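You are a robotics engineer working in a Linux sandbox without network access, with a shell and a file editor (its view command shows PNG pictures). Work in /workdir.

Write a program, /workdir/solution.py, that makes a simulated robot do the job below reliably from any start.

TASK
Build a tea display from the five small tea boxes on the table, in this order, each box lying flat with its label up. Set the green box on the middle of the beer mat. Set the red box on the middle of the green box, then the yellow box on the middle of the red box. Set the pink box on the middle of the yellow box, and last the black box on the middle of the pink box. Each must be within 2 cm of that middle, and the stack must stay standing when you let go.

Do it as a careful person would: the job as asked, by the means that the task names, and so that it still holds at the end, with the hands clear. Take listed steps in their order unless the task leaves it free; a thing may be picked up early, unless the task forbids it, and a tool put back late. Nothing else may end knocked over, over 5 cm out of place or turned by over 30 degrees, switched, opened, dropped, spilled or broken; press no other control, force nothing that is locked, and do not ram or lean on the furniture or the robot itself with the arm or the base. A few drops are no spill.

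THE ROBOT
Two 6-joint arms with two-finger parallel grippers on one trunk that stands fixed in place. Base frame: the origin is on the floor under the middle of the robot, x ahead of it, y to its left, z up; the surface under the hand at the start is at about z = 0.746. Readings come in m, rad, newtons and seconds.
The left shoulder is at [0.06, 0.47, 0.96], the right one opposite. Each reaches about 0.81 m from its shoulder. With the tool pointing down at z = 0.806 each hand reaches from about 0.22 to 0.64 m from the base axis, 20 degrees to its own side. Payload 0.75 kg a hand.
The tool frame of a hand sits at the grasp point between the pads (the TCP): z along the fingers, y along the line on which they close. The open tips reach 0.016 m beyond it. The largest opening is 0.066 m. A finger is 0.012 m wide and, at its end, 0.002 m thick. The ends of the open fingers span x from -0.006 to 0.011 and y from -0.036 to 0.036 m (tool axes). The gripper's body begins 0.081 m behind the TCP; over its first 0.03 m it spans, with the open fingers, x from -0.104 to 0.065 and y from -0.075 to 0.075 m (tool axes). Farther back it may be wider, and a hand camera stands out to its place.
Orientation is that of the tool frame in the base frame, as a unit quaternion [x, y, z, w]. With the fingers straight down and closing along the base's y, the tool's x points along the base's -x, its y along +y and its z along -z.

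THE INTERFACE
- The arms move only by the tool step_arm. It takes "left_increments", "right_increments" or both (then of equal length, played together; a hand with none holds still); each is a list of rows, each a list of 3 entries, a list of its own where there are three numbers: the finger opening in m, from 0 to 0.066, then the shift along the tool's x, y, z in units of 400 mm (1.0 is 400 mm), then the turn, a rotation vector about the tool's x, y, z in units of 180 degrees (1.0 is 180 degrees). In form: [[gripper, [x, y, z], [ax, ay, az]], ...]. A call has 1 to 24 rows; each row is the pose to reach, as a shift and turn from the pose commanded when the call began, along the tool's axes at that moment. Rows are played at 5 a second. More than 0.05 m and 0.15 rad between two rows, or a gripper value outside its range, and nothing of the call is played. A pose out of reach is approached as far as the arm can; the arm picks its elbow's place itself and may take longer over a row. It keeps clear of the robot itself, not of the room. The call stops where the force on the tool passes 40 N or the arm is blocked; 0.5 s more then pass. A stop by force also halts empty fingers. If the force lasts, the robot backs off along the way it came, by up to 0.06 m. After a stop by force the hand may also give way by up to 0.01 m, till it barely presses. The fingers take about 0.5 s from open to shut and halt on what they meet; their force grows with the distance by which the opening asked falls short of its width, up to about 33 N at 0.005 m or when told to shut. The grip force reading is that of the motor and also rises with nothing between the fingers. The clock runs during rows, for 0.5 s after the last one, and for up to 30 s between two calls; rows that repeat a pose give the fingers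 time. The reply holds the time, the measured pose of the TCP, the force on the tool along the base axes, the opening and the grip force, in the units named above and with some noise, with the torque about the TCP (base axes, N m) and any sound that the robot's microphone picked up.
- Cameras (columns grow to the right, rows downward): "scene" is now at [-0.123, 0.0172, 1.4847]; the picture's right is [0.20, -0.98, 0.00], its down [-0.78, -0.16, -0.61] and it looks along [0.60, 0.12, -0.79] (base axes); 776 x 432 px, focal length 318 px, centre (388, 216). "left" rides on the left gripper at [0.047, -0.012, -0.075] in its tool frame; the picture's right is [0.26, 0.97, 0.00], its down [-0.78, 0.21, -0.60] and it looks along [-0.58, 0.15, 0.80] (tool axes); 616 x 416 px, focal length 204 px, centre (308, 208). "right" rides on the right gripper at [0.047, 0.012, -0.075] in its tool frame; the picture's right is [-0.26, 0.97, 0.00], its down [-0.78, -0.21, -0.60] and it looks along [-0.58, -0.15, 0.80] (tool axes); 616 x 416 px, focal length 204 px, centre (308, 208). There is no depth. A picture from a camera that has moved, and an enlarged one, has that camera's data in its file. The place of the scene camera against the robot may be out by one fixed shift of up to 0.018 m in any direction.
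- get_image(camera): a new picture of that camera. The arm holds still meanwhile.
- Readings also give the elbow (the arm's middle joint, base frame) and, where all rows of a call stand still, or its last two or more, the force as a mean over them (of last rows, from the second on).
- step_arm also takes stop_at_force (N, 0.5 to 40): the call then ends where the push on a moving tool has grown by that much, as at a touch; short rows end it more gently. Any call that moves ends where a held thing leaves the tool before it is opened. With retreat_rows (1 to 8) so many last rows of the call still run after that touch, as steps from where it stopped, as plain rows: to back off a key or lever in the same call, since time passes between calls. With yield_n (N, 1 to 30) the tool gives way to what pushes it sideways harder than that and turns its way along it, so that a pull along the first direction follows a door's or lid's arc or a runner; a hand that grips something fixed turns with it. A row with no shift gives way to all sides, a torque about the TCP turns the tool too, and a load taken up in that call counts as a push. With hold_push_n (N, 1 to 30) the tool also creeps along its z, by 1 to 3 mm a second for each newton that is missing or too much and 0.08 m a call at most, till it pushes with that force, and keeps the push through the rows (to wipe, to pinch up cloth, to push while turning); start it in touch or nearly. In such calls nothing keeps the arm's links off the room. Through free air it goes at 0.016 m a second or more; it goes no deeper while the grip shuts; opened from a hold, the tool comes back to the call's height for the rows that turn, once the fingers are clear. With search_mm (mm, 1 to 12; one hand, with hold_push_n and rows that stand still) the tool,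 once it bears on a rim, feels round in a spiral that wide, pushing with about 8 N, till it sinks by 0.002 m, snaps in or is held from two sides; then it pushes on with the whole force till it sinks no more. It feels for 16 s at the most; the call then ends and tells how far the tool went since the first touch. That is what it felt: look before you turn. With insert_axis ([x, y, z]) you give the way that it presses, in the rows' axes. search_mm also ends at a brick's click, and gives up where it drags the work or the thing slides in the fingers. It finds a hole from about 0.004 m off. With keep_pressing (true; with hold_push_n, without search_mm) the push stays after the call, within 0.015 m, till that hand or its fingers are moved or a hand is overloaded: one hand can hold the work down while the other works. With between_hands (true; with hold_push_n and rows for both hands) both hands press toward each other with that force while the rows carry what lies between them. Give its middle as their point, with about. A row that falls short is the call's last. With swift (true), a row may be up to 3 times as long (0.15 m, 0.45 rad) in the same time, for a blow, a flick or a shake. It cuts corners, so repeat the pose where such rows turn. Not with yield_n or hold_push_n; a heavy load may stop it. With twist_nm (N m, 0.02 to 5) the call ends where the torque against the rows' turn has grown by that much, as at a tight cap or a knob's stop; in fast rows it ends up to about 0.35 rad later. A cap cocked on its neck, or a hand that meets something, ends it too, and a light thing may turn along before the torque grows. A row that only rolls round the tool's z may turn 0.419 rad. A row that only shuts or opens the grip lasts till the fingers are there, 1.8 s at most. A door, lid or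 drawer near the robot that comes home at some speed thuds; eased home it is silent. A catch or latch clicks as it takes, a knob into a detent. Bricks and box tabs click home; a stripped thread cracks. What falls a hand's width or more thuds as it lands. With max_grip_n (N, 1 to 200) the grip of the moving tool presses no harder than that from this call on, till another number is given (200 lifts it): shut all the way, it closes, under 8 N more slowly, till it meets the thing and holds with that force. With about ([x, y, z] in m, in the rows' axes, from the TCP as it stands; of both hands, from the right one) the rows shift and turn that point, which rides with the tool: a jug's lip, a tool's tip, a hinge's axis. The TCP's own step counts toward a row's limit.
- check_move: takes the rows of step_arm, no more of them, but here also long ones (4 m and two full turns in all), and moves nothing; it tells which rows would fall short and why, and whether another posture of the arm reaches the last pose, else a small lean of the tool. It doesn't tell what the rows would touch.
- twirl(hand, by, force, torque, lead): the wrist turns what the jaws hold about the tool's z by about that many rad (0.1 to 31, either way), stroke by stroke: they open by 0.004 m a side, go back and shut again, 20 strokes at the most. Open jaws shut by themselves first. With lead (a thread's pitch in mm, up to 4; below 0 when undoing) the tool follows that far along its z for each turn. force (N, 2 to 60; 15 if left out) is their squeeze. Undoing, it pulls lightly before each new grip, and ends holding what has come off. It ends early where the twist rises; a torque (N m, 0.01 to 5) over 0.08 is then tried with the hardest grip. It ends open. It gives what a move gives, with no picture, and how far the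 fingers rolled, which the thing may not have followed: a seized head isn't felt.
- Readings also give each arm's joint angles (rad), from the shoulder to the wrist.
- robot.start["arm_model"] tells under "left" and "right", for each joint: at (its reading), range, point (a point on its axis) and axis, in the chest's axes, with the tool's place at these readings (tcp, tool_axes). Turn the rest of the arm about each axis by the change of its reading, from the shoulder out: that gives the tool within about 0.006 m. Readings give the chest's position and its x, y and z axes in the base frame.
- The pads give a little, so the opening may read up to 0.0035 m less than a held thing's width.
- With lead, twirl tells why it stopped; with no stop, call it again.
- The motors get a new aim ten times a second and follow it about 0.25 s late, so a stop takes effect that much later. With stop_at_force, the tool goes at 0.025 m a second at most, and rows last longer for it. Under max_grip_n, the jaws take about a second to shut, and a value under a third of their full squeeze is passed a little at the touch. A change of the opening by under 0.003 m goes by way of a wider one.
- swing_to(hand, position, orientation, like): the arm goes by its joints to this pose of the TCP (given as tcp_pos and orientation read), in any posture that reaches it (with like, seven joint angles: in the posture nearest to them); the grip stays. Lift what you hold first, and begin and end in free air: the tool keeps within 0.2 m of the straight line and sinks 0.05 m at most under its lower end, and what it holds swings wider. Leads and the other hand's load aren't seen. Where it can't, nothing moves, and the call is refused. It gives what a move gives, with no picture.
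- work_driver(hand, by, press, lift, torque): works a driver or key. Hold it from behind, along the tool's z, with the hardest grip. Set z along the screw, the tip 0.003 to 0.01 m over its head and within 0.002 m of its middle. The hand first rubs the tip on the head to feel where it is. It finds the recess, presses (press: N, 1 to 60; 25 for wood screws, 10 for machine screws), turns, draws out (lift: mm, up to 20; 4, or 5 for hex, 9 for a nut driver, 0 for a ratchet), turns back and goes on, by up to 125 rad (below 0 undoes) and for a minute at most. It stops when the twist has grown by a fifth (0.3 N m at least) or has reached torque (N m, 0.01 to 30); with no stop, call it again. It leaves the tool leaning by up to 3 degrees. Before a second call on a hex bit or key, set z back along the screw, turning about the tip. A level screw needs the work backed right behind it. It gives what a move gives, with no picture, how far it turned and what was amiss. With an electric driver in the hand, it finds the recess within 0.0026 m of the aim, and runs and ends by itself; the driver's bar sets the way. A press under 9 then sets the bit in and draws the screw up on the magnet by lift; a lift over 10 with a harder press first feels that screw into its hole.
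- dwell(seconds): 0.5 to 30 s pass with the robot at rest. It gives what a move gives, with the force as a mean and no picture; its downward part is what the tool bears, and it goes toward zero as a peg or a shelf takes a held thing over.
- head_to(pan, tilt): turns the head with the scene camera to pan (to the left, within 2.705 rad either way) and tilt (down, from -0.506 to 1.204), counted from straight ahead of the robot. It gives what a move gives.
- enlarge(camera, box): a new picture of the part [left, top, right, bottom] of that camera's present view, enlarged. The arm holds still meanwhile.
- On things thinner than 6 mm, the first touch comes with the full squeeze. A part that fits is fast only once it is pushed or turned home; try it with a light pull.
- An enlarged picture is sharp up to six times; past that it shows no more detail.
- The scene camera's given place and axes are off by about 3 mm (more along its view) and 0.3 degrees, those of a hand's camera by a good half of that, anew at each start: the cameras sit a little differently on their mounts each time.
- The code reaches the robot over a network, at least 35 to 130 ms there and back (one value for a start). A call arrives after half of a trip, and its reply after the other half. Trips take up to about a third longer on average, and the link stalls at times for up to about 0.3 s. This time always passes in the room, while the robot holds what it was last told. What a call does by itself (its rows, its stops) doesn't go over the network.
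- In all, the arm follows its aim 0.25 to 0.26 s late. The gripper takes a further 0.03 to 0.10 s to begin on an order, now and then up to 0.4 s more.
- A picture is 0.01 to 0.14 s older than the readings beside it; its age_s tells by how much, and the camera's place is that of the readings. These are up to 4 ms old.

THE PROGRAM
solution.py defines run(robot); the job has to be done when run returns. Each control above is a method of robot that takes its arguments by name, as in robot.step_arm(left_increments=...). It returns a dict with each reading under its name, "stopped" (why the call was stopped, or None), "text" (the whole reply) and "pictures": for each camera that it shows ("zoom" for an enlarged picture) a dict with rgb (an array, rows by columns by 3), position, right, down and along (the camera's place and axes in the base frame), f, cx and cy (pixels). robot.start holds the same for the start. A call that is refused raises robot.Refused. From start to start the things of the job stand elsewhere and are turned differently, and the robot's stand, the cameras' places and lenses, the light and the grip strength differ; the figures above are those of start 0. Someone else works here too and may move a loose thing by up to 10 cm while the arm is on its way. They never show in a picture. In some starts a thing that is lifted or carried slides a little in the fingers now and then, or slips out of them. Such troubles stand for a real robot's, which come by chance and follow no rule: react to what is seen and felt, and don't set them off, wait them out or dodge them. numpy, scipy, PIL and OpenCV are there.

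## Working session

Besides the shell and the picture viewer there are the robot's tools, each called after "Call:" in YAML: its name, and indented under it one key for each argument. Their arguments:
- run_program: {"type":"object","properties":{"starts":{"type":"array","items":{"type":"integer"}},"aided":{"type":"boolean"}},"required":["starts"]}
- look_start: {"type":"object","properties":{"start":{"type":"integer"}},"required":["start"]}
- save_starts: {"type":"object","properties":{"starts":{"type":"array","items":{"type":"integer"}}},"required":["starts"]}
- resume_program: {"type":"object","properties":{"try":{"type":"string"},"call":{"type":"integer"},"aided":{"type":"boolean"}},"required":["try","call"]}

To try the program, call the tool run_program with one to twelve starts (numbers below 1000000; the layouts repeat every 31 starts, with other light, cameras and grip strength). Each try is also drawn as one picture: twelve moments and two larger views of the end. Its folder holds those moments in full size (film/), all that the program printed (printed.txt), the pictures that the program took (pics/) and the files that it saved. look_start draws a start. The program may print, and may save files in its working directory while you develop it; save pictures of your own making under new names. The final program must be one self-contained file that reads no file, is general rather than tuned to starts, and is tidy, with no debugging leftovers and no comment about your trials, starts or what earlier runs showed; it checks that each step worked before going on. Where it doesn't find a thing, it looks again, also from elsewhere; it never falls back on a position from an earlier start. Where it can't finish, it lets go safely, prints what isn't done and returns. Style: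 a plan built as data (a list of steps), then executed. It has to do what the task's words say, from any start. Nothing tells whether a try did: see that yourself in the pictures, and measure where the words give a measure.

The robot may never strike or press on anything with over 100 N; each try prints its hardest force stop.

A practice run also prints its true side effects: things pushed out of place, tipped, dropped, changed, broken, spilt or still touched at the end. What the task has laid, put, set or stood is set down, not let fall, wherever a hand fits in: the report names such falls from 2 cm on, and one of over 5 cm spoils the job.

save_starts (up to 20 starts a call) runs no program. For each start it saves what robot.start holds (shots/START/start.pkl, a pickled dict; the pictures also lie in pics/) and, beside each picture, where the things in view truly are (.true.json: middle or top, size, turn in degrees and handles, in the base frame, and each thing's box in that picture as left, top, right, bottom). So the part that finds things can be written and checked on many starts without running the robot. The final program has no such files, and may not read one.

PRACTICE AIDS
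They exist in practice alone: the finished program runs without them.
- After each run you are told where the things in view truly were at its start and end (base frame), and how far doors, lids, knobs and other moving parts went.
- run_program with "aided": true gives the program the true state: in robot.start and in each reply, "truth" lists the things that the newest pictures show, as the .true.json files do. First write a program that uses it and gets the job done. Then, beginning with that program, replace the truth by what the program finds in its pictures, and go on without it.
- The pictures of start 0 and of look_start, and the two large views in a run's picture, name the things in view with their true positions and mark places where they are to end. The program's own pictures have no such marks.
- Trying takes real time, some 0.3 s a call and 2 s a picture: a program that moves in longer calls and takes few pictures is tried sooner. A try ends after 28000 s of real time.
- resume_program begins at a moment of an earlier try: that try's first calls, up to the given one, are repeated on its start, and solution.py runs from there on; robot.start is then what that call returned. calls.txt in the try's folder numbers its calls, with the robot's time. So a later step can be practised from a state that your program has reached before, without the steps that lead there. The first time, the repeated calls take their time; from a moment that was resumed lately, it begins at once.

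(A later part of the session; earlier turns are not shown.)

Call:
run_program:
  starts: [1,3,4,5,8,11,17,20,27,30]
  aided: true

```text
start 1: the program ran to its end; ended at 87 s after 69 calls; force stops 0; side effects: none; picture: runs/004_start1/film.png
truly, at the start (base frame, m): mint packet middle [0.618, -0.085, 0.76], turned 86.0 degrees; beer mat middle [0.464, 0.193, 0.747], turned -87.0 degrees; rooibos packet middle [0.589, 0.205, 0.76], turned 22.0 degrees; linden packet middle [0.456, -0.064, 0.76], turned 173.0 degrees; jasmine packet middle [0.345, 0.243, 0.76], turned 52.0 degrees; black tea packet middle [0.326, 0.091, 0.76], turned -63.0 degrees; table menu middle [0.82, 0.294, 0.816], turned -90.0 degrees
truly, at the end (base frame, m): mint packet middle [0.618, -0.085, 0.76], turned 86.0 degrees; beer mat middle [0.464, 0.193, 0.747], turned -87.0 degrees; rooibos packet middle [0.589, 0.205, 0.76], turned 22.0 degrees; linden packet middle [0.456, -0.064, 0.76], turned 173.0 degrees; jasmine packet middle [0.345, 0.243, 0.76], turned 52.0 degrees; black tea packet middle [0.326, 0.091, 0.76], turned -63.0 degrees
662 0.0 stop None []
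up right t 58.5 cmd [ 0.4402 -0.0802  0.96  ] err mm [  0.1  -2.4 -29. ] rot deg [-2.2   2.49 -0.54] F [-3.2, -3.4, -8.5] w 0.0662 0.1 stop None []
park right t 61.7 cmd [ 0.3  -0.52  1.05] err mm [ 2.2  1.6 -7. ] rot deg [0.23 0.92 0.34] F [9.8, -2.3, 1.2] w 0.0662 0.1 stop None []
up left t 63.8 cmd [0.345 0.243 0.96 ] err mm [-3.3  4.7 -5.9] rot deg [0.66 0.86 0.55] F [-9.1, 7.2, -1.7] w 0.066 0.1 stop None []
h87 left t 65.2 cmd [0.345 0.243 0.87 ] err mm [ 0.   0.  -0.2] rot deg [0.18 0.18 0.08] F [2.1, -1.5, 5.7] w 0.066 0.0 stop None []
h81 left t 66.7 cmd [0.345 0.243 0.812] err mm [-1.1  0.2  0.4] rot deg [ 0.11  0.32 -0.03] F [0.7, -1.3, 5.8] w 0.066 0.1 stop None []
back left t 68.1 cmd [0.345 0.243 0.87 ] err mm [ -5.3   4.3 -16.3] rot deg [1.5  1.91 0.08] F [0.2, 1.4, -8.2] w 0.066 0.0 stop None []
rnd left t 69.6 cmd [0.3794 0.223  0.9173] err mm [ -7.    3.  -17.6] rot deg [ 1.96  2.31 -0.06] F [0.3, -0.8, -6.4] w 0.066 0.1 stop None []
rnd left t 70.6 cmd [0.36   0.2156 0.9259] err mm [ -0.6   2.3 -13.5] rot deg [ 1.47  1.44 -0.  ] F [11.9, -7.7, -1.1] w 0.066 0.1 stop None []
rnd left t 71.8 cmd [0.3887 0.2023 0.9228] err mm [-5.9  2.6 -5.9] rot deg [0.7  0.8  0.01] F [-9.5, 6.2, 0.5] w 0.066 0.1 stop None []
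up left t 72.9 cmd [0.345 0.243 0.96 ] err mm [ -1.3   2.3 -16.8] rot deg [1.21 1.76 0.55] F [0.4, 0.5, -7.6] w 0.066 0.0 stop None []
park left t 75.1 cmd [0.3  0.52 1.05] err mm [-0.2 -0.9 -8.5] rot deg [-0.34  1.6  -0.34] F [1.0, 0.9, -7.3] w 0.066 0.1 stop None []
up left t 77.8 cmd [0.326 0.091 0.96 ] err mm [-2.8  4.3 -4.8] rot deg [ 0.73  0.41 -0.29] F [-9.0, 13.2, -3.7] w 0.066 0.1 stop None []
h87 left t 79.2 cmd [0.326 0.091 0.87 ] err mm [-1.6  0.4 -0.9] rot deg [ 0.31  0.19 -0.29] F [2.1, -1.7, 5.5] w 0.066 0.0 stop None []
h81 left t 80.6 cmd [0.326 0.091 0.812] err mm [-1.5 -0.8 -1.4] rot deg [ 0.31  0.19 -0.4 ] F [1.7, -2.6, 4.5] w 0.066 0.1 stop None []
back left t 82.1 cmd [0.326 0.091 0.87 ] err mm [ -5.2   5.7 -24.2] rot deg [ 2.46  1.53 -0.29] F [-0.1, 0.7, -8.1] w 0.066 0.1 stop None []
rnd left t 83.7 cmd [0.3284 0.0493 0.9257] err mm [ -2.7   6.7 -25.2] rot deg [3.01 1.72 0.48] F [0.7, -0.2, -6.4] w 0.066 0.1 stop None []
up left t 84.6 cmd [0.326 0.091 0.96 ] err mm [ -5.2   2.  -21.5] rot deg [ 1.88  1.51 -0.29] F [-0.8, -1.3, -7.8] w 0.066 0.1 stop None []
park left t 87.4 cmd [0.3  0.52 1.05] err mm [-0.6 -1.2 -9.8] rot deg [-0.23  1.6  -0.23] F [1.5, 0.0, -8.3] w 0.066 0.0 stop None []

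start 3: the program ran to its end; ended at 82 s after 62 calls; force stops 0; side effects: none; picture: runs/004_start3/film.png
truly, at the start (base frame, m): mint packet middle [0.516, -0.306, 0.76], turned -152.0 degrees; beer mat middle [0.525, -0.021, 0.747], turned -63.0 degrees; rooibos packet middle [0.653, 0.175, 0.76], turned -173.0 degrees; linden packet middle [0.388, -0.157, 0.76], turned -109.0 degrees; jasmine packet middle [0.407, 0.224, 0.76], turned 121.0 degrees; black tea packet middle [0.318, 0.057, 0.76], turned 23.0 degrees; table menu middle [0.786, 0.09, 0.816], turned -90.0 degrees
truly, at the end (base frame, m): mint packet middle [0.516, -0.306, 0.76], turned -152.0 degrees; beer mat middle [0.525, -0.021, 0.747], turned -63.0 degrees; rooibos packet middle [0.653, 0.175, 0.76], turned -173.0 degrees; linden packet middle [0.388, -0.157, 0.76], turned -109.0 degrees; jasmine packet middle [0.347, 0.229, 0.76], turned 122.0 degrees; black tea packet middle [0.318, 0.057, 0.76], turned 23.0 degrees
 []
back right t 52.1 cmd [ 0.388 -0.157  0.87 ] err mm [ -6.2  -6.5 -22.5] rot deg [-1.83  2.28  0.11] F [-2.1, -3.2, -9.2] w 0.0661 0.1 stop None []
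up right t 53.4 cmd [ 0.388 -0.157  0.96 ] err mm [ -1.5  -2.9 -24.3] rot deg [-1.83  2.28 -0.  ] F [-2.4, -1.9, -9.2] w 0.0661 0.1 stop None []
park right t 56.0 cmd [ 0.3  -0.52  1.05] err mm [-1.2  1.9 -8.4] rot deg [ 0.23  1.83 -0.11] F [1.6, 0.1, -7.0] w 0.0661 0.0 stop None []
up left t 58.5 cmd [0.407 0.224 0.96 ] err mm [-3.1  2.8 -3.6] rot deg [ 0.38  0.34 -0.26] F [-10.8, 8.5, -2.1] w 0.0659 0.0 stop None []
h87 left t 59.9 cmd [0.407 0.224 0.87 ] err mm [0.4 0.1 1. ] rot deg [ 0.19  0.17 -0.26] F [0.7, -2.7, 5.7] w 0.0659 0.1 stop None []
h81 left t 61.5 cmd [0.407 0.224 0.812] err mm [0.  0.7 0.9] rot deg [ 0.11  0.03 -0.26] F [1.5, 0.0, 6.1] w 0.0659 0.1 stop None []
back left t 63.0 cmd [0.407 0.224 0.87 ] err mm [ -5.3   4.1 -21. ] rot deg [ 1.67  2.13 -0.26] F [0.3, -0.9, -9.1] w 0.0659 0.0 stop None []
rnd left t 64.2 cmd [0.3725 0.2251 0.8812] err mm [  0.1   3.  -16. ] rot deg [1.34 1.43 0.36] F [13.0, -9.7, -5.6] w 0.0659 0.1 stop None []
rnd left t 65.3 cmd [0.3672 0.2046 0.8715] err mm [-1.6  3.7 -3.4] rot deg [ 0.38  0.37 -0.05] F [-11.5, 9.0, -0.1] w 0.0659 0.0 stop None []
up left t 66.5 cmd [0.407 0.224 0.96 ] err mm [ -4.4   0.3 -23. ] rot deg [ 1.33  2.51 -0.15] F [0.8, -0.6, -8.3] w 0.0659 0.0 stop None []
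park left t 68.9 cmd [0.3  0.52 1.05] err mm [ 3.1 -4.3 -7.8] rot deg [-0.34  1.15 -0.11] F [11.3, 1.4, 2.5] w 0.0659 0.0 stop None []
up left t 72.0 cmd [0.318 0.057 0.96 ] err mm [-0.6  3.4 -5.4] rot deg [0.51 0.35 0.16] F [-8.9, 16.5, -3.6] w 0.0659 0.1 stop None []
h87 left t 73.5 cmd [0.318 0.057 0.87 ] err mm [ 0.6  1.4 -0.1] rot deg [0.29 0.22 0.1 ] F [0.7, -1.2, 5.4] w 0.0659 0.1 stop None []
h81 left t 75.0 cmd [0.318 0.057 0.812] err mm [-0.3  0.7 -1.2] rot deg [0.38 0.16 0.  ] F [1.3, -1.7, 5.1] w 0.0659 0.0 stop None []
back left t 76.7 cmd [0.318 0.057 0.87 ] err mm [ -4.4   6.4 -26.6] rot deg [2.63 1.69 0.  ] F [-0.4, -0.7, -8.7] w 0.0659 0.1 stop None []
rnd left t 78.3 cmd [0.3065 0.0327 0.9249] err mm [ -0.8   5.9 -27.3] rot deg [2.88 1.55 0.34] F [0.9, -1.4, -8.0] w 0.0659 0.2 stop None []
up left t 79.4 cmd [0.318 0.057 0.96 ] err mm [ -2.4   0.9 -27.4] rot deg [ 2.28  1.79 -0.41] F [1.3, -2.3, -8.5] w 0.0659 0.0 stop None []
park left t 82.4 cmd [0.3  0.52 1.05] err mm [ 0.4 -2.1 -9.3] rot deg [-0.46  1.49 -0.34] F [1.3, 0.1, -8.2] w 0.0659 0.1 stop None []

start 4: the program ran to its end; ended at 86 s after 66 calls; force stops 0; side effects: none; picture: runs/004_start4/film.png
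truly, at the start (base frame, m): mint packet middle [0.586, 0.091, 0.76], turned -83.0 degrees; beer mat middle [0.398, 0.218, 0.747], turned -1.0 degrees; rooibos packet middle [0.544, 0.347, 0.76], turned 83.0 degrees; linden packet middle [0.354, -0.078, 0.76], turned 45.0 degrees; jasmine packet middle [0.354, 0.362, 0.76], turned 58.0 degrees; black tea packet middle [0.266, 0.216, 0.76], turned -27.0 degrees; table menu middle [0.77, 0.276, 0.816], turned -90.0 degrees
truly, at the end (base frame, m): mint packet middle [0.586, 0.091, 0.76], turned -83.0 degrees; beer mat middle [0.398, 0.218, 0.747], turned -1.0 degrees; rooibos packet middle [0.544, 0.347, 0.76], turned 83.0 degrees; linden packet middle [0.354, -0.078, 0.76], turned 45.0 degrees; jasmine packet middle [0.265, 0.4, 0.76], turned 62.0 degrees; black tea packet middle [0.266, 0.216, 0.76], turned -27.0 degrees
.4, -0.1, -7.1] w 0.066 0.1 stop None []
up right t 54.5 cmd [ 0.354 -0.078  0.96 ] err mm [ -4.    0.6 -26.7] rot deg [-2.11  1.49  0.44] F [-1.2, -0.9, -7.9] w 0.066 0.1 stop None []
park right t 59.0 cmd [ 0.3  -0.52  1.05] err mm [ -0.1   1.4 -10.1] rot deg [0.34 1.72 0.57] F [0.8, 0.1, -8.7] w 0.066 0.1 stop None []
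up left t 60.6 cmd [0.354 0.362 0.96 ] err mm [-5.   4.6 -3.6] rot deg [0.36 0.85 0.57] F [-10.6, 3.9, -2.7] w 0.066 0.0 stop None []
h87 left t 61.9 cmd [0.354 0.362 0.87 ] err mm [-0.1  1.   1.3] rot deg [0.03 0.11 0.2 ] F [2.3, -0.3, 7.1] w 0.066 0.0 stop None []
h81 left t 63.3 cmd [0.354 0.362 0.812] err mm [0.9 0.5 0.3] rot deg [0.03 0.11 0.2 ] F [2.8, -1.5, 5.8] w 0.066 0.0 stop None []
back left t 64.7 cmd [0.354 0.362 0.87 ] err mm [ -6.3   2.8 -12.6] rot deg [0.82 2.03 0.2 ] F [-1.2, 0.6, -10.5] w 0.066 0.1 stop None []
rnd left t 66.1 cmd [0.3748 0.3581 0.9103] err mm [ -5.6   1.4 -14. ] rot deg [ 0.96  2.28 -0.34] F [-0.1, -1.0, -9.5] w 0.066 0.1 stop None []
rnd left t 67.4 cmd [0.3409 0.3856 0.871 ] err mm [ 1.4 -2.5  0.3] rot deg [-0.31 -0.27  0.17] F [1.8, -1.7, 4.2] w 0.066 0.0 stop None []
up left t 68.6 cmd [0.354 0.362 0.96 ] err mm [ -3.5   1.5 -14.4] rot deg [0.74 2.17 0.31] F [1.2, 0.2, -8.3] w 0.066 0.0 stop None []
park left t 70.1 cmd [0.3  0.52 1.05] err mm [  0.2  -1.5 -10.8] rot deg [-0.46  1.72 -0.34] F [1.2, -0.7, -7.9] w 0.066 0.0 stop None []
up left t 74.3 cmd [0.266 0.216 0.96 ] err mm [-2.1  5.2 -3.6] rot deg [0.6  0.77 0.5 ] F [-7.1, 10.2, -1.7] w 0.066 0.0 stop None []
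h87 left t 75.6 cmd [0.266 0.216 0.87 ] err mm [1.  0.6 1.9] rot deg [-0.02  0.26  0.34] F [2.1, -2.4, 6.6] w 0.066 0.1 stop None []
h81 left t 77.0 cmd [0.266 0.216 0.812] err mm [0.9 0.4 1. ] rot deg [-0.08  0.35  0.34] F [1.5, -1.1, 6.2] w 0.066 0.2 stop None []
back left t 78.5 cmd [0.266 0.216 0.87 ] err mm [ -4.4   5.5 -13.3] rot deg [1.56 1.63 0.09] F [-1.1, -1.3, -9.3] w 0.066 0.2 stop None []
rnd left t 79.5 cmd [0.2853 0.2187 0.8634] err mm [-4.6  2.7 -3.1] rot deg [ 0.4  0.3 -0.4] F [-8.0, 9.4, 0.3] w 0.066 0.0 stop None []
rnd left t 80.8 cmd [0.2856 0.1918 0.9051] err mm [ -2.7   5.3 -15.6] rot deg [2.13 1.53 0.35] F [1.0, 1.0, -9.0] w 0.066 0.0 stop None []
up left t 81.8 cmd [0.266 0.216 0.96 ] err mm [ -1.8   2.7 -13.9] rot deg [1.44 1.15 0.18] F [0.1, 0.4, -9.2] w 0.066 0.1 stop None []
park left t 85.9 cmd [0.3  0.52 1.05] err mm [-2.6 -1.6 -3.1] rot deg [-0.11  0.46 -0.46] F [-9.9, -1.9, -7.8] w 0.066 0.2 stop None []

start 5: the program ran to its end; ended at 99 s after 69 calls; force stops 3, the hardest at 46 N; side effects: none; picture: runs/004_start5/film.png
truly, at the start (base frame, m): mint packet middle [0.639, -0.126, 0.76], turned -165.0 degrees; beer mat middle [0.649, 0.095, 0.747], turned 177.0 degrees; rooibos packet middle [0.649, 0.205, 0.76], turned -46.0 degrees; linden packet middle [0.431, -0.232, 0.76], turned 158.0 degrees; jasmine packet middle [0.464, 0.192, 0.76], turned 97.0 degrees; black tea packet middle [0.401, 0.034, 0.76], turned -38.0 degrees
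truly, at the end (base frame, m): mint packet middle [0.696, -0.177, 0.76], turned -165.0 degrees; beer mat middle [0.649, 0.095, 0.747], turned 177.0 degrees; rooibos packet middle [0.649, 0.205, 0.76], turned -46.0 degrees; linden packet middle [0.431, -0.232, 0.76], turned 158.0 degrees; jasmine packet middle [0.468, 0.188, 0.76], turned 96.0 degrees; black tea packet middle [0.401, 0.034, 0.76], turned -38.0 degrees
t deg [ 2.35  6.58 -1.03] F [-17.0, 11.0, -3.4] w 0.0661 0.0 stop None []
h87 left t 69.8 cmd [0.464 0.192 0.87 ] err mm [ -4.5  20.7 -59.8] rot deg [ 2.04  6.1  -0.8 ] F [5.4, -2.9, 4.7] w 0.0661 0.1 stop None []
h81 left t 71.7 cmd [0.464 0.192 0.812] err mm [  1.4  15.2 -22.3] rot deg [-0.31  3.2  -1.49] F [-5.0, 4.0, 1.3] w 0.0661 0.0 stop stopped in row 4 (left hand): the force on the tool passed its limit at 46 N (the readings are from after the stop); the commanded pose is now the measured one []
back left t 73.3 cmd [0.464 0.192 0.87 ] err mm [ -1.2  17.6 -38. ] rot deg [ 0.74  4.87 -1.61] F [-4.1, 2.3, -7.6] w 0.0661 0.0 stop None []
rnd left t 74.8 cmd [0.4805 0.1899 0.9252] err mm [  2.8  16.8 -39.8] rot deg [ 0.8   4.74 -1.72] F [-3.4, 1.1, -8.5] w 0.0661 0.0 stop None []
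rnd left t 76.4 cmd [0.4476 0.2033 0.871 ] err mm [  9.2  13.8 -14. ] rot deg [-1.24  2.05 -1.57] F [3.7, -1.2, 4.2] w 0.0661 0.1 stop None []
up left t 77.7 cmd [0.464 0.192 0.96 ] err mm [  6.4  17.6 -39.4] rot deg [ 0.96  5.   -1.26] F [-1.1, 0.1, -7.2] w 0.0661 0.0 stop None []
park left t 80.4 cmd [0.3  0.52 1.05] err mm [ 26.   19.2 -19.7] rot deg [-1.38  3.33 -1.26] F [12.3, 3.0, 2.9] w 0.0661 0.1 stop None []
up left t 84.9 cmd [0.3955 0.0411 0.96  ] err mm [  6.6  20.3 -15.6] rot deg [-0.07  3.02 -0.82] F [-17.4, 21.5, -5.9] w 0.0661 0.1 stop None []
h87 left t 86.3 cmd [0.401 0.034 0.87 ] err mm [ 4.6 16.  -9.3] rot deg [-0.59  2.52 -1.18] F [4.9, -4.4, 5.3] w 0.0661 0.0 stop None []
h81 left t 87.9 cmd [0.401 0.034 0.812] err mm [  2.   16.4 -10.3] rot deg [-0.44  2.46 -1.18] F [4.7, -5.4, 4.8] w 0.0661 0.1 stop None []
back left t 89.6 cmd [0.401 0.034 0.87 ] err mm [ -2.6  21.2 -39. ] rot deg [ 1.68  4.39 -1.38] F [-3.3, 3.2, -8.6] w 0.0661 0.0 stop None []
rnd left t 91.5 cmd [0.4393 0.0261 0.9331] err mm [ -0.1  19.2 -41.5] rot deg [ 1.94  4.6  -1.24] F [-2.6, 2.6, -7.4] w 0.0661 0.0 stop None []
rnd left t 92.5 cmd [0.4313 0.0499 0.9481] err mm [  7.4  15.1 -35.5] rot deg [ 0.81  3.51 -1.23] F [18.6, -19.7, 0.7] w 0.0661 0.2 stop None []
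rnd left t 93.7 cmd [0.4146 0.0313 0.9303] err mm [  5.3  20.  -17.1] rot deg [-0.08  2.64 -0.76] F [-17.7, 20.3, -4.6] w 0.0661 0.2 stop None []
up left t 94.8 cmd [0.3955 0.0411 0.96  ] err mm [  6.5  19.7 -26.7] rot deg [ 0.5   3.43 -1.28] F [-12.1, 13.5, -7.8] w 0.0661 0.1 stop None []
park left t 99.3 cmd [0.3  0.52 1.05] err mm [ 21.2  17.5 -23.4] rot deg [-1.38  3.9  -1.83] F [-1.4, -0.2, -9.6] w 0.0661 0.1 stop None []

start 8: the program ran to its end; ended at 90 s after 71 calls; force stops 0; side effects: none; picture: runs/004_start8/film.png
truly, at the start (base frame, m): mint packet middle [0.414, -0.438, 0.76], turned -31.0 degrees; beer mat middle [0.295, -0.353, 0.747], turned -45.0 degrees; rooibos packet middle [0.601, -0.113, 0.76], turned -130.0 degrees; linden packet middle [0.244, -0.254, 0.76], turned -38.0 degrees; jasmine packet middle [0.413, 0.031, 0.76], turned -105.0 degrees; black tea packet middle [0.3, -0.17, 0.76], turned -171.0 degrees; pepper pot middle [0.564, -0.482, 0.785], turned 45.0 degrees; salt cellar middle [0.6, -0.447, 0.785], turned 45.0 degrees; table menu middle [0.67, -0.348, 0.816], turned -135.0 degrees
truly, at the end (base frame, m): mint packet middle [0.414, -0.438, 0.76], turned -31.0 degrees; beer mat middle [0.295, -0.353, 0.747], turned -45.0 degrees; rooibos packet middle [0.601, -0.113, 0.76], turned -130.0 degrees; linden packet middle [0.244, -0.254, 0.76], turned -38.0 degrees; jasmine packet middle [0.413, 0.031, 0.76], turned -105.0 degrees; black tea packet middle [0.3, -0.17, 0.76], turned -171.0 degrees; pepper pot middle [0.564, -0.482, 0.785], turned 45.0 degrees; salt cellar middle [0.6, -0.447, 0.785], turned 45.0 degrees
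.3  -0.52  1.05] err mm [-3.7  1.2 -4.1] rot deg [0.   0.57 0.34] F [-9.6, 1.9, -7.9] w 0.0661 0.1 stop None []
up left t 61.8 cmd [0.4012 0.0456 0.96  ] err mm [ 0.8  6.  -7.3] rot deg [0.88 0.58 0.18] F [-14.3, 19.4, -5.7] w 0.0657 0.0 stop None []
h87 left t 63.2 cmd [0.413 0.031 0.87 ] err mm [ 0.8  3.6 -3.5] rot deg [0.63 0.38 0.18] F [3.2, -2.3, 4.7] w 0.0657 0.0 stop None []
h81 left t 64.7 cmd [0.413 0.031 0.812] err mm [ 0.8  3.3 -4.2] rot deg [0.63 0.38 0.18] F [4.3, -4.0, 4.9] w 0.0657 0.0 stop None []
back left t 66.2 cmd [0.413 0.031 0.87 ] err mm [ -4.4   6.9 -32. ] rot deg [2.69 1.96 0.17] F [-0.6, 1.9, -8.2] w 0.0657 0.0 stop None []
rnd left t 67.8 cmd [0.4391 0.0144 0.9339] err mm [ -6.    4.4 -34.6] rot deg [ 3.07  2.31 -0.43] F [-0.2, -1.9, -6.9] w 0.0657 0.1 stop None []
rnd left t 68.8 cmd [0.4476 0.0196 0.9145] err mm [-3.8  1.2 -9.4] rot deg [1.04 0.76 0.28] F [-20.4, 20.5, -3.7] w 0.0657 0.0 stop None []
up left t 69.8 cmd [0.4012 0.0456 0.96  ] err mm [  1.   -0.2 -25.9] rot deg [1.47 1.54 0.3 ] F [17.7, -21.8, 1.5] w 0.0657 0.1 stop None []
park left t 73.0 cmd [0.3  0.52 1.05] err mm [ 1.5 -2.8 -8. ] rot deg [-0.34  1.83 -0.34] F [1.9, 0.7, -8.3] w 0.0657 0.0 stop None []
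up right t 76.6 cmd [ 0.3  -0.17  0.96] err mm [-1.9 -5.7 -5. ] rot deg [-0.86  0.58 -0.72] F [-7.4, -10.8, -1.8] w 0.0661 0.2 stop None []
h87 right t 78.0 cmd [ 0.3  -0.17  0.87] err mm [ 0.9 -0.4  3.1] rot deg [-0.17  0.15 -0.24] F [1.9, 2.5, 5.9] w 0.0661 0.0 stop None []
h81 right t 79.5 cmd [ 0.3   -0.17   0.812] err mm [ 0.4 -0.7  0.6] rot deg [-0.17  0.15 -0.08] F [2.9, 2.2, 6.1] w 0.0661 0.1 stop None []
back right t 81.1 cmd [ 0.3  -0.17  0.87] err mm [ -4.8  -6.2 -18. ] rot deg [-2.17  1.7   0.01] F [-0.2, -0.6, -8.8] w 0.0661 0.1 stop None []
rnd right t 82.3 cmd [ 0.2846 -0.1953  0.8791] err mm [ -1.1  -1.1 -12. ] rot deg [-1.5   0.93  0.11] F [9.7, 13.2, -5.7] w 0.0661 0.1 stop None []
rnd right t 83.6 cmd [ 0.2519 -0.2075  0.8875] err mm [  0.4  -0.8 -10.4] rot deg [-1.48  0.74 -0.19] F [9.2, 10.9, -5.3] w 0.0661 0.1 stop None []
rnd right t 85.2 cmd [ 0.2617 -0.1675  0.9303] err mm [ -2.9  -6.5 -16.6] rot deg [-2.33  1.72 -0.22] F [0.6, 0.2, -9.0] w 0.0661 0.0 stop None []
up right t 86.2 cmd [ 0.3  -0.17  0.96] err mm [-4.9 -2.6 -5.9] rot deg [-0.2   0.47  0.33] F [-8.9, -10.8, -4.1] w 0.0661 0.1 stop None []
park right t 89.8 cmd [ 0.3  -0.52  1.05] err mm [-1.3  1.7 -7.4] rot deg [0.23 1.15 0.57] F [-5.1, 1.9, -8.8] w 0.0661 0.1 stop None []

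start 11: the program ran to its end; ended at 88 s after 67 calls; force stops 0; side effects: none; picture: runs/004_start11/film.png
truly, at the start (base frame, m): mint packet middle [0.637, -0.085, 0.76], turned 99.0 degrees; beer mat middle [0.602, 0.081, 0.747], turned 67.0 degrees; rooibos packet middle [0.631, 0.385, 0.76], turned -172.0 degrees; linden packet middle [0.521, -0.047, 0.76], turned 126.0 degrees; jasmine packet middle [0.369, 0.22, 0.76], turned -78.0 degrees; black tea packet middle [0.358, 0.02, 0.76], turned 23.0 degrees
truly, at the end (base frame, m): mint packet middle [0.637, -0.085, 0.76], turned 99.0 degrees; beer mat middle [0.602, 0.081, 0.747], turned 67.0 degrees; rooibos packet middle [0.631, 0.385, 0.76], turned -172.0 degrees; linden packet middle [0.521, -0.047, 0.76], turned 126.0 degrees; jasmine packet middle [0.369, 0.22, 0.76], turned -78.0 degrees; black tea packet middle [0.398, -0.043, 0.76], turned 24.0 degrees
one []
up right t 57.6 cmd [ 0.493  -0.0731  0.96  ] err mm [ -1.4   0.  -32.2] rot deg [-2.24  2.49 -0.55] F [19.2, 17.6, -0.1] w 0.0657 0.0 stop None []
park right t 60.7 cmd [ 0.3  -0.52  1.05] err mm [ 4.5  0.8 -7.4] rot deg [0.34 1.26 0.23] F [12.5, -1.1, 2.2] w 0.0657 0.0 stop None []
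up left t 63.1 cmd [0.369 0.22  0.96 ] err mm [-3.5  5.6 -6.7] rot deg [ 0.71  0.88 -0.18] F [-10.8, 9.6, -2.8] w 0.066 0.1 stop None []
h87 left t 64.5 cmd [0.369 0.22  0.87 ] err mm [-0.2  0.7 -1.1] rot deg [ 0.11  0.01 -0.18] F [3.3, -1.8, 6.5] w 0.066 0.0 stop None []
h81 left t 65.9 cmd [0.369 0.22  0.812] err mm [ 0.7 -0.2  0. ] rot deg [ 0.22  0.14 -0.18] F [2.9, -1.2, 5.9] w 0.066 0.0 stop None []
back left t 67.2 cmd [0.369 0.22  0.87 ] err mm [ -5.8   5.  -18.8] rot deg [ 1.64  1.9  -0.17] F [-1.1, 2.2, -8.8] w 0.066 0.1 stop None []
rnd left t 68.4 cmd [0.3587 0.2218 0.8798] err mm [ -1.5   2.2 -13.7] rot deg [1.2  1.84 0.77] F [12.9, -10.1, -2.5] w 0.066 0.1 stop None []
rnd left t 69.6 cmd [0.3246 0.2283 0.8874] err mm [  1.5   0.4 -12.2] rot deg [1.13 0.93 0.49] F [10.8, -10.3, -3.9] w 0.066 0.1 stop None []
up left t 70.7 cmd [0.369 0.22  0.96 ] err mm [ -3.9   1.8 -13.1] rot deg [ 1.13  1.27 -0.52] F [-7.2, 5.0, -6.4] w 0.066 0.0 stop None []
park left t 73.0 cmd [0.3  0.52 1.05] err mm [ -2.1  -0.8 -11.6] rot deg [-0.34  1.95  0.11] F [0.8, -0.2, -9.4] w 0.066 0.1 stop None []
up left t 76.6 cmd [0.358 0.02  0.96 ] err mm [-0.4  2.3 -7.7] rot deg [0.89 0.51 0.1 ] F [-16.9, 25.1, -6.8] w 0.066 0.0 stop None []
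h87 left t 78.0 cmd [0.358 0.02  0.87 ] err mm [-0.7  2.3 -1.9] rot deg [0.44 0.26 0.  ] F [3.6, -5.5, 5.9] w 0.066 0.2 stop None []
h81 left t 79.4 cmd [0.358 0.02  0.812] err mm [-0.6  2.2 -2.5] rot deg [0.44 0.26 0.  ] F [3.2, -4.5, 5.5] w 0.066 0.0 stop None []
back left t 80.8 cmd [0.358 0.02  0.87 ] err mm [ -4.4   7.5 -31.1] rot deg [2.85 1.82 0.  ] F [-1.7, 2.7, -8.6] w 0.066 0.1 stop None []
rnd left t 82.0 cmd [0.3362 0.0099 0.8873] err mm [ -0.7   4.3 -25.6] rot deg [2.4  1.51 0.16] F [14.0, -23.0, -2.5] w 0.066 0.1 stop None []
rnd left t 83.5 cmd [0.362  0.0139 0.9462] err mm [ -3.5   1.5 -30.6] rot deg [2.76 2.08 0.05] F [-2.2, 3.1, -9.1] w 0.066 0.1 stop None []
up left t 84.5 cmd [0.358 0.02  0.96 ] err mm [-2.4  0.5 -8.2] rot deg [ 0.67  0.38 -0.41] F [-16.1, 24.2, -5.7] w 0.066 0.1 stop None []
park left t 87.6 cmd [0.3  0.52 1.05] err mm [  0.6  -1.4 -10.4] rot deg [-0.34  1.72 -0.46] F [1.1, -0.1, -9.5] w 0.066 0.1 stop None []

start 17: the program ran to its end; ended at 98 s after 72 calls; force stops 0; side effects: none; picture: runs/004_start17/film.png
truly, at the start (base frame, m): mint packet middle [0.527, 0.279, 0.76], turned 0.0 degrees; beer mat middle [0.496, 0.05, 0.747], turned -24.0 degrees; rooibos packet middle [0.454, -0.075, 0.76], turned 150.0 degrees; linden packet middle [0.749, 0.327, 0.76], turned 111.0 degrees; jasmine packet middle [0.657, -0.176, 0.76], turned -143.0 degrees; black tea packet middle [0.635, 0.062, 0.76], turned 166.0 degrees; table menu middle [0.309, -0.09, 0.816], turned 90.0 degrees; salt cellar middle [0.289, 0.03, 0.785], turned -90.0 degrees; pepper pot middle [0.289, 0.08, 0.785], turned -90.0 degrees
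truly, at the end (base frame, m): mint packet middle [0.527, 0.279, 0.76], turned 0.0 degrees; beer mat middle [0.496, 0.05, 0.747], turned -24.0 degrees; rooibos packet middle [0.454, -0.075, 0.76], turned 150.0 degrees; linden packet middle [0.749, 0.327, 0.76], turned 111.0 degrees; jasmine packet middle [0.657, -0.176, 0.76], turned -143.0 degrees; black tea packet middle [0.635, 0.062, 0.76], turned 166.0 degrees
.9] rot deg [-0.46  1.3  -0.49] F [-26.0, -13.5, -6.9] w 0.0664 0.1 stop None []
h87 right t 69.9 cmd [ 0.657 -0.176  0.87 ] err mm [ -4.8  -2.8 -12.4] rot deg [-0.67  1.6  -0.39] F [-30.5, -14.8, 0.1] w 0.0664 0.1 stop None []
h81 right t 71.5 cmd [ 0.657 -0.176  0.812] err mm [-1.4 -1.3 -5.9] rot deg [-0.24  0.75 -0.36] F [8.9, 4.7, 5.0] w 0.0664 0.0 stop None []
back right t 72.9 cmd [ 0.657 -0.176  0.87 ] err mm [ -8.9  -4.9 -42.6] rot deg [-1.63  3.66 -0.37] F [-4.2, -2.4, -9.1] w 0.0664 0.1 stop None []
rnd right t 73.9 cmd [ 0.6357 -0.1729  0.886 ] err mm [ -4.1  -3.4 -35.5] rot deg [-1.33  2.78  0.04] F [18.2, 9.8, -4.0] w 0.0664 0.0 stop None []
rnd right t 75.7 cmd [ 0.6436 -0.1377  0.9637] err mm [ -3.1  -2.5 -43.2] rot deg [-2.14  3.82 -0.17] F [8.2, 4.4, -5.0] w 0.0664 0.0 stop None []
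rnd right t 77.6 cmd [ 0.6357 -0.1729  0.886 ] err mm [-1.6  0.9 -4.8] rot deg [-0.11  0.29  0.32] F [7.6, 4.9, 5.2] w 0.0664 0.0 stop None []
up right t 78.5 cmd [ 0.6268 -0.1909  0.96  ] err mm [ -0.5   0.7 -31.7] rot deg [-1.38  2.37 -0.14] F [26.0, 13.1, 0.7] w 0.0664 0.0 stop None []
park right t 81.5 cmd [ 0.3  -0.52  1.05] err mm [ 4.9  1.9 -6.2] rot deg [0.23 0.69 0.  ] F [12.7, -2.7, 5.0] w 0.0664 0.0 stop None []
up left t 84.9 cmd [0.6155 0.0758 0.96  ] err mm [ -2.1   4.1 -11.3] rot deg [0.83 1.48 0.41] F [-22.7, 15.4, -3.8] w 0.0661 0.1 stop None []
h87 left t 86.3 cmd [0.635 0.062 0.87 ] err mm [ -4.3   4.3 -12.6] rot deg [1.06 1.74 0.31] F [-24.6, 17.8, -0.1] w 0.0661 0.1 stop None []
h81 left t 87.7 cmd [0.635 0.062 0.812] err mm [-0.6  1.6 -5.6] rot deg [0.46 0.91 0.19] F [6.9, -4.3, 5.6] w 0.0661 0.1 stop None []
back left t 89.3 cmd [0.635 0.062 0.87 ] err mm [ -7.1   6.1 -45. ] rot deg [2.27 3.49 0.25] F [-3.2, 3.6, -8.5] w 0.0661 0.0 stop None []
rnd left t 90.2 cmd [0.6301 0.0837 0.8838] err mm [ -4.1   0.7 -36.4] rot deg [ 1.6   2.2  -0.02] F [27.6, -19.3, -4.9] w 0.0661 0.0 stop None []
rnd left t 92.2 cmd [0.6207 0.0573 0.9561] err mm [ -1.2   3.3 -40.5] rot deg [2.34 3.12 0.29] F [5.1, -2.7, -5.8] w 0.0661 0.2 stop None []
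rnd left t 93.5 cmd [0.5889 0.0466 0.9688] err mm [  0.7   3.  -36.4] rot deg [1.72 2.38 0.23] F [22.6, -14.7, -1.3] w 0.0661 0.0 stop None []
up left t 94.5 cmd [0.6155 0.0758 0.96  ] err mm [ -4.   -0.1 -26.5] rot deg [ 1.51  2.28 -0.48] F [-4.3, 2.6, -3.2] w 0.0661 0.0 stop None []
park left t 97.9 cmd [0.3  0.52 1.05] err mm [ 3.2 -1.  -5.5] rot deg [-0.11  0.8  -0.11] F [11.5, 2.5, 4.4] w 0.0661 0.1 stop None []

start 20: the program ran to its end; ended at 82 s after 62 calls; force stops 0; side effects: none; picture: runs/004_start20/film.png
truly, at the start (base frame, m): mint packet middle [0.703, -0.263, 0.76], turned 3.0 degrees; beer mat middle [0.555, -0.025, 0.747], turned 163.0 degrees; rooibos packet middle [0.505, 0.131, 0.76], turned -149.0 degrees; linden packet middle [0.392, -0.19, 0.76], turned -115.0 degrees; jasmine packet middle [0.367, 0.196, 0.76], turned -7.0 degrees; black tea packet middle [0.333, -0.002, 0.76], turned 49.0 degrees
truly, at the end (base frame, m): mint packet middle [0.703, -0.263, 0.76], turned 3.0 degrees; beer mat middle [0.555, -0.025, 0.747], turned 163.0 degrees; rooibos packet middle [0.509, 0.228, 0.76], turned -156.0 degrees; linden packet middle [0.392, -0.19, 0.76], turned -115.0 degrees; jasmine packet middle [0.367, 0.196, 0.76], turned -7.0 degrees; black tea packet middle [0.333, -0.002, 0.76], turned 49.0 degrees
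 50.7 cmd [ 0.385  -0.1404  0.9735] err mm [ -0.5  -3.5 -23.5] rot deg [-2.1  1.9 -0.2] F [1.2, -0.8, -8.4] w 0.0662 0.0 stop None []
up right t 51.7 cmd [ 0.392 -0.19   0.96 ] err mm [-3.7 -0.1 -8.3] rot deg [-0.19  0.75  0.04] F [-10.5, -7.7, -3.3] w 0.0662 0.1 stop None []
park right t 54.1 cmd [ 0.3  -0.52  1.05] err mm [  1.7   0.7 -10. ] rot deg [0.34 1.6  0.11] F [3.6, 0.1, -6.6] w 0.0662 0.0 stop None []
up left t 57.6 cmd [0.367 0.196 0.96 ] err mm [-2.2  3.8 -4.5] rot deg [0.7  0.77 0.51] F [-12.8, 10.9, -4.5] w 0.0662 0.0 stop None []
h87 left t 59.0 cmd [0.367 0.196 0.87 ] err mm [0.2 0.2 0.7] rot deg [0.17 0.15 0.35] F [2.7, -2.0, 6.4] w 0.0662 0.1 stop None []
h81 left t 60.5 cmd [0.367 0.196 0.812] err mm [0.  0.  0.8] rot deg [0.17 0.15 0.19] F [3.6, -2.9, 6.9] w 0.0662 0.1 stop None []
back left t 61.9 cmd [0.367 0.196 0.87 ] err mm [ -5.6   5.4 -20.7] rot deg [1.83 2.08 0.27] F [-1.8, 1.1, -9.7] w 0.0662 0.2 stop None []
rnd left t 63.3 cmd [0.3845 0.1882 0.9185] err mm [ -4.4   4.3 -21.3] rot deg [2.09 2.37 0.3 ] F [0.6, -1.5, -10.3] w 0.0662 0.2 stop None []
rnd left t 64.5 cmd [0.402  0.1648 0.9094] err mm [-4.   4.7 -5. ] rot deg [ 0.67  1.23 -0.09] F [-11.0, 11.6, 0.3] w 0.0662 0.1 stop None []
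up left t 65.5 cmd [0.367 0.196 0.96 ] err mm [ -1.3   2.3 -20. ] rot deg [ 1.75  2.   -0.06] F [-0.6, 0.6, -8.6] w 0.0662 0.0 stop None []
park left t 69.0 cmd [0.3  0.52 1.05] err mm [  0.1  -1.7 -10. ] rot deg [-0.34  1.95 -0.46] F [2.6, -0.7, -9.1] w 0.0662 0.0 stop None []
up left t 72.5 cmd [ 0.3326 -0.0014  0.96  ] err mm [-0.3  2.5 -6.8] rot deg [0.78 0.44 0.29] F [-14.8, 25.9, -8.0] w 0.0662 0.2 stop None []
h87 left t 73.9 cmd [ 0.333 -0.002  0.87 ] err mm [-0.3  0.9 -2.2] rot deg [0.34 0.24 0.14] F [2.8, -4.0, 5.9] w 0.0662 0.1 stop None []
h81 left t 75.3 cmd [ 0.333 -0.002  0.812] err mm [-0.5  1.1 -1.7] rot deg [0.34 0.24 0.14] F [3.4, -5.0, 5.7] w 0.0662 0.1 stop None []
back left t 76.9 cmd [ 0.333 -0.002  0.87 ] err mm [ -4.4   7.5 -32. ] rot deg [3.   1.81 0.14] F [-1.3, 1.5, -8.5] w 0.0662 0.0 stop None []
rnd left t 78.1 cmd [0.3418 0.0298 0.8876] err mm [ -3.    1.3 -26.4] rot deg [2.04 1.63 0.2 ] F [12.9, -22.2, -4.1] w 0.0662 0.1 stop None []
up left t 79.0 cmd [ 0.3326 -0.0014  0.96  ] err mm [  0.6   3.5 -16.9] rot deg [ 1.62  0.74 -0.11] F [-9.2, 16.9, -6.0] w 0.0662 0.1 stop None []
park left t 82.4 cmd [0.3  0.52 1.05] err mm [-0.8 -3.  -9.3] rot deg [-0.34  1.72 -0.23] F [-0.2, 0.1, -8.4] w 0.0662 0.1 stop None []

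start 27: the program ran to its end; ended at 90 s after 67 calls; force stops 0; side effects: none; picture: runs/004_start27/film.png
truly, at the start (base frame, m): mint packet middle [0.491, -0.001, 0.76], turned 114.0 degrees; beer mat middle [0.509, 0.194, 0.747], turned -147.0 degrees; rooibos packet middle [0.545, 0.313, 0.76], turned -91.0 degrees; linden packet middle [0.395, -0.151, 0.76], turned 20.0 degrees; jasmine packet middle [0.263, 0.303, 0.76], turned 3.0 degrees; black tea packet middle [0.251, 0.053, 0.76], turned 74.0 degrees; table menu middle [0.696, 0.24, 0.816], turned -90.0 degrees; salt cellar middle [0.716, 0.12, 0.785], turned 90.0 degrees; pepper pot middle [0.716, 0.07, 0.785], turned 90.0 degrees
truly, at the end (base frame, m): mint packet middle [0.491, -0.001, 0.76], turned 114.0 degrees; beer mat middle [0.539, 0.1, 0.747], turned -143.0 degrees; rooibos packet middle [0.545, 0.313, 0.76], turned -91.0 degrees; linden packet middle [0.395, -0.151, 0.76], turned 20.0 degrees; jasmine packet middle [0.263, 0.303, 0.76], turned 3.0 degrees; black tea packet middle [0.251, 0.053, 0.76], turned 74.0 degrees
 0.066 0.0 stop None []
up right t 57.5 cmd [ 0.395 -0.151  0.96 ] err mm [ -3.1  -5.5 -10.9] rot deg [-1.1   0.63  0.36] F [-9.6, -10.6, -5.2] w 0.066 0.1 stop None []
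park right t 61.3 cmd [ 0.3  -0.52  1.05] err mm [  0.5  -1.4 -11.2] rot deg [0.34 1.95 0.69] F [0.9, 0.8, -9.5] w 0.066 0.1 stop None []
up left t 64.5 cmd [0.263 0.303 0.96 ] err mm [-2.2  2.3  0. ] rot deg [0.47 0.66 0.4 ] F [-8.0, 8.1, -1.8] w 0.066 0.1 stop None []
h87 left t 65.9 cmd [0.263 0.303 0.87 ] err mm [ 0.9 -0.5  2.4] rot deg [ 0.   -0.16 -0.08] F [1.5, -2.4, 7.1] w 0.066 0.1 stop None []
h81 left t 67.5 cmd [0.263 0.303 0.812] err mm [0.8 0.5 0.6] rot deg [-0.08 -0.08 -0.25] F [3.8, -0.9, 6.9] w 0.066 0.1 stop None []
back left t 69.0 cmd [0.263 0.303 0.87 ] err mm [ -6.7   4.4 -11.4] rot deg [ 1.42  1.66 -0.25] F [-0.2, 1.1, -11.4] w 0.066 0.0 stop None []
rnd left t 70.0 cmd [0.2554 0.3115 0.872 ] err mm [-0.9  0.6 -6.7] rot deg [ 0.98  1.2  -0.32] F [11.0, -9.7, -3.1] w 0.066 0.0 stop None []
rnd left t 71.2 cmd [0.2716 0.2816 0.8713] err mm [-4.2  5.1 -4.9] rot deg [ 0.48  0.78 -0.17] F [-9.9, 9.7, 1.6] w 0.066 0.1 stop None []
rnd left t 72.2 cmd [0.2715 0.2998 0.874 ] err mm [-2.2  0.7 -8.3] rot deg [ 1.17  1.5  -0.45] F [11.3, -9.4, -2.7] w 0.066 0.1 stop None []
up left t 73.4 cmd [0.263 0.303 0.96 ] err mm [ -2.6   3.5 -13.8] rot deg [1.09 1.65 0.49] F [0.4, -0.1, -10.4] w 0.066 0.0 stop None []
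park left t 76.6 cmd [0.3  0.52 1.05] err mm [-2.  -1.2 -4.3] rot deg [ 0.    0.57 -0.57] F [-11.1, -2.9, -8.6] w 0.066 0.0 stop None []
up left t 79.6 cmd [0.251 0.053 0.96 ] err mm [-1.4  3.9 -4.5] rot deg [0.84 0.23 0.26] F [-8.0, 17.4, -5.0] w 0.066 0.0 stop None []
h87 left t 81.0 cmd [0.251 0.053 0.87 ] err mm [ 0.2 -2.1 -0.2] rot deg [0.36 0.07 0.02] F [2.7, -4.8, 6.0] w 0.066 0.0 stop None []
h81 left t 82.5 cmd [0.251 0.053 0.812] err mm [-0.9 -0.6 -0.7] rot deg [0.13 0.1  0.13] F [1.5, -4.1, 5.4] w 0.066 0.0 stop None []
back left t 84.1 cmd [0.251 0.053 0.87 ] err mm [ -4.4   7.3 -24.2] rot deg [2.72 1.24 0.02] F [-0.7, 1.8, -8.7] w 0.066 0.1 stop None []
rnd left t 85.7 cmd [0.2857 0.0297 0.9253] err mm [ -5.7   8.4 -25.2] rot deg [ 3.19  1.55 -0.38] F [-0.4, 1.1, -7.7] w 0.066 0.0 stop None []
up left t 86.8 cmd [0.251 0.053 0.96 ] err mm [ -1.6   6.2 -22.2] rot deg [2.78 0.88 0.49] F [-0.4, 2.2, -9.8] w 0.066 0.0 stop None []
park left t 89.8 cmd [0.3  0.52 1.05] err mm [-1.9 -2.7 -4.8] rot deg [ 0.    0.34 -0.23] F [-11.3, -2.4, -9.2] w 0.066 0.0 stop None []

start 30: the program ran to its end; ended at 99 s after 70 calls; force stops 0; side effects: none; picture: runs/004_start30/film.png
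truly, at the start (base frame, m): mint packet middle [0.503, -0.261, 0.76], turned -11.0 degrees; beer mat middle [0.48, -0.15, 0.747], turned 90.0 degrees; rooibos packet middle [0.578, -0.051, 0.76], turned -166.0 degrees; linden packet middle [0.252, -0.294, 0.76], turned -162.0 degrees; jasmine packet middle [0.391, 0.057, 0.76], turned -175.0 degrees; black tea packet middle [0.391, -0.193, 0.76], turned 21.0 degrees
truly, at the end (base frame, m): mint packet middle [0.56, -0.273, 0.76], turned -11.0 degrees; beer mat middle [0.48, -0.15, 0.747], turned 90.0 degrees; rooibos packet middle [0.578, -0.051, 0.76], turned -166.0 degrees; linden packet middle [0.252, -0.294, 0.76], turned -162.0 degrees; jasmine packet middle [0.391, 0.057, 0.76], turned -175.0 degrees; black tea packet middle [0.391, -0.193, 0.76], turned 21.0 degrees
 mm [-1.2  4.2 -6.3] rot deg [0.87 0.61 0.59] F [-15.5, 19.0, -6.5] w 0.0662 0.2 stop None []
h87 left t 70.2 cmd [0.391 0.057 0.87 ] err mm [-0.8  1.6 -1.1] rot deg [0.47 0.34 0.43] F [3.9, -3.7, 6.1] w 0.0662 0.0 stop None []
h81 left t 71.9 cmd [0.391 0.057 0.812] err mm [-1.2  1.2 -1.4] rot deg [0.47 0.34 0.27] F [3.8, -4.2, 5.7] w 0.0662 0.1 stop None []
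back left t 73.5 cmd [0.391 0.057 0.87 ] err mm [ -6.2   7.  -28.7] rot deg [2.67 2.06 0.19] F [-3.0, 3.4, -7.9] w 0.0662 0.0 stop None []
rnd left t 75.2 cmd [0.4039 0.0261 0.9312] err mm [ -5.2   6.2 -31.3] rot deg [ 3.24  2.47 -0.04] F [-1.0, 0.9, -7.4] w 0.0662 0.1 stop None []
rnd left t 76.2 cmd [0.4259 0.0135 0.9169] err mm [-4.9  3.9 -9. ] rot deg [1.54 1.14 0.14] F [-15.6, 19.1, -1.3] w 0.0662 0.1 stop None []
rnd left t 77.4 cmd [ 0.4077 -0.0042  0.8976] err mm [-1.1  5.2 -9.1] rot deg [ 0.71  0.46 -0.24] F [-14.9, 20.6, -1.2] w 0.0662 0.0 stop None []
up left t 78.6 cmd [0.391 0.057 0.96 ] err mm [ -2.3   0.6 -28.9] rot deg [1.95 1.79 0.11] F [2.3, -3.4, -5.9] w 0.0662 0.0 stop None []
park left t 81.9 cmd [0.3  0.52 1.05] err mm [ 0.5 -1.3 -7.9] rot deg [-0.46  2.06 -0.34] F [0.0, 0.0, -9.8] w 0.0662 0.1 stop None []
up right t 85.9 cmd [ 0.391 -0.193  0.96 ] err mm [-2.9 -3.9 -3.8] rot deg [-0.53  0.64 -0.64] F [-13.0, -10.5, -3.9] w 0.0659 0.0 stop None []
h87 right t 87.3 cmd [ 0.391 -0.193  0.87 ] err mm [ 0.8 -0.1  0.4] rot deg [-0.22  0.29 -0.22] F [3.3, 3.1, 6.0] w 0.0659 0.1 stop None []
h81 right t 88.9 cmd [ 0.391 -0.193  0.812] err mm [ 0.4 -0.7  0. ] rot deg [-0.19  0.13 -0.22] F [4.3, 1.6, 5.9] w 0.0659 0.0 stop None []
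back right t 90.6 cmd [ 0.391 -0.193  0.87 ] err mm [ -5.4  -5.3 -21.3] rot deg [-1.91  2.28 -0.22] F [-1.2, -2.1, -9.7] w 0.0659 0.0 stop None []
rnd right t 91.8 cmd [ 0.3815 -0.2261  0.8816] err mm [ -2.9   0.6 -15.7] rot deg [-1.15  1.4   0.24] F [12.7, 11.1, -5.7] w 0.0659 0.1 stop None []
rnd right t 92.8 cmd [ 0.3757 -0.2058  0.871 ] err mm [-2.9 -4.5 -3.5] rot deg [-0.58  0.4   0.29] F [-11.2, -10.8, -0.1] w 0.0659 0.0 stop None []
rnd right t 94.2 cmd [ 0.3926 -0.1987  0.9194] err mm [ -5.2  -2.7 -22.5] rot deg [-2.1   2.14  0.23] F [-1.0, 0.2, -9.8] w 0.0659 0.0 stop None []
up right t 95.3 cmd [ 0.391 -0.193  0.96 ] err mm [ -3.   -3.4 -22.4] rot deg [-1.91  2.28 -0.38] F [0.1, -0.8, -8.4] w 0.0659 0.1 stop None []
park right t 99.3 cmd [ 0.3  -0.52  1.05] err mm [-0.4  2.5 -9.9] rot deg [0.23 2.06 0.57] F [2.6, 1.6, -10.0] w 0.0659 0.0 stop None []
```

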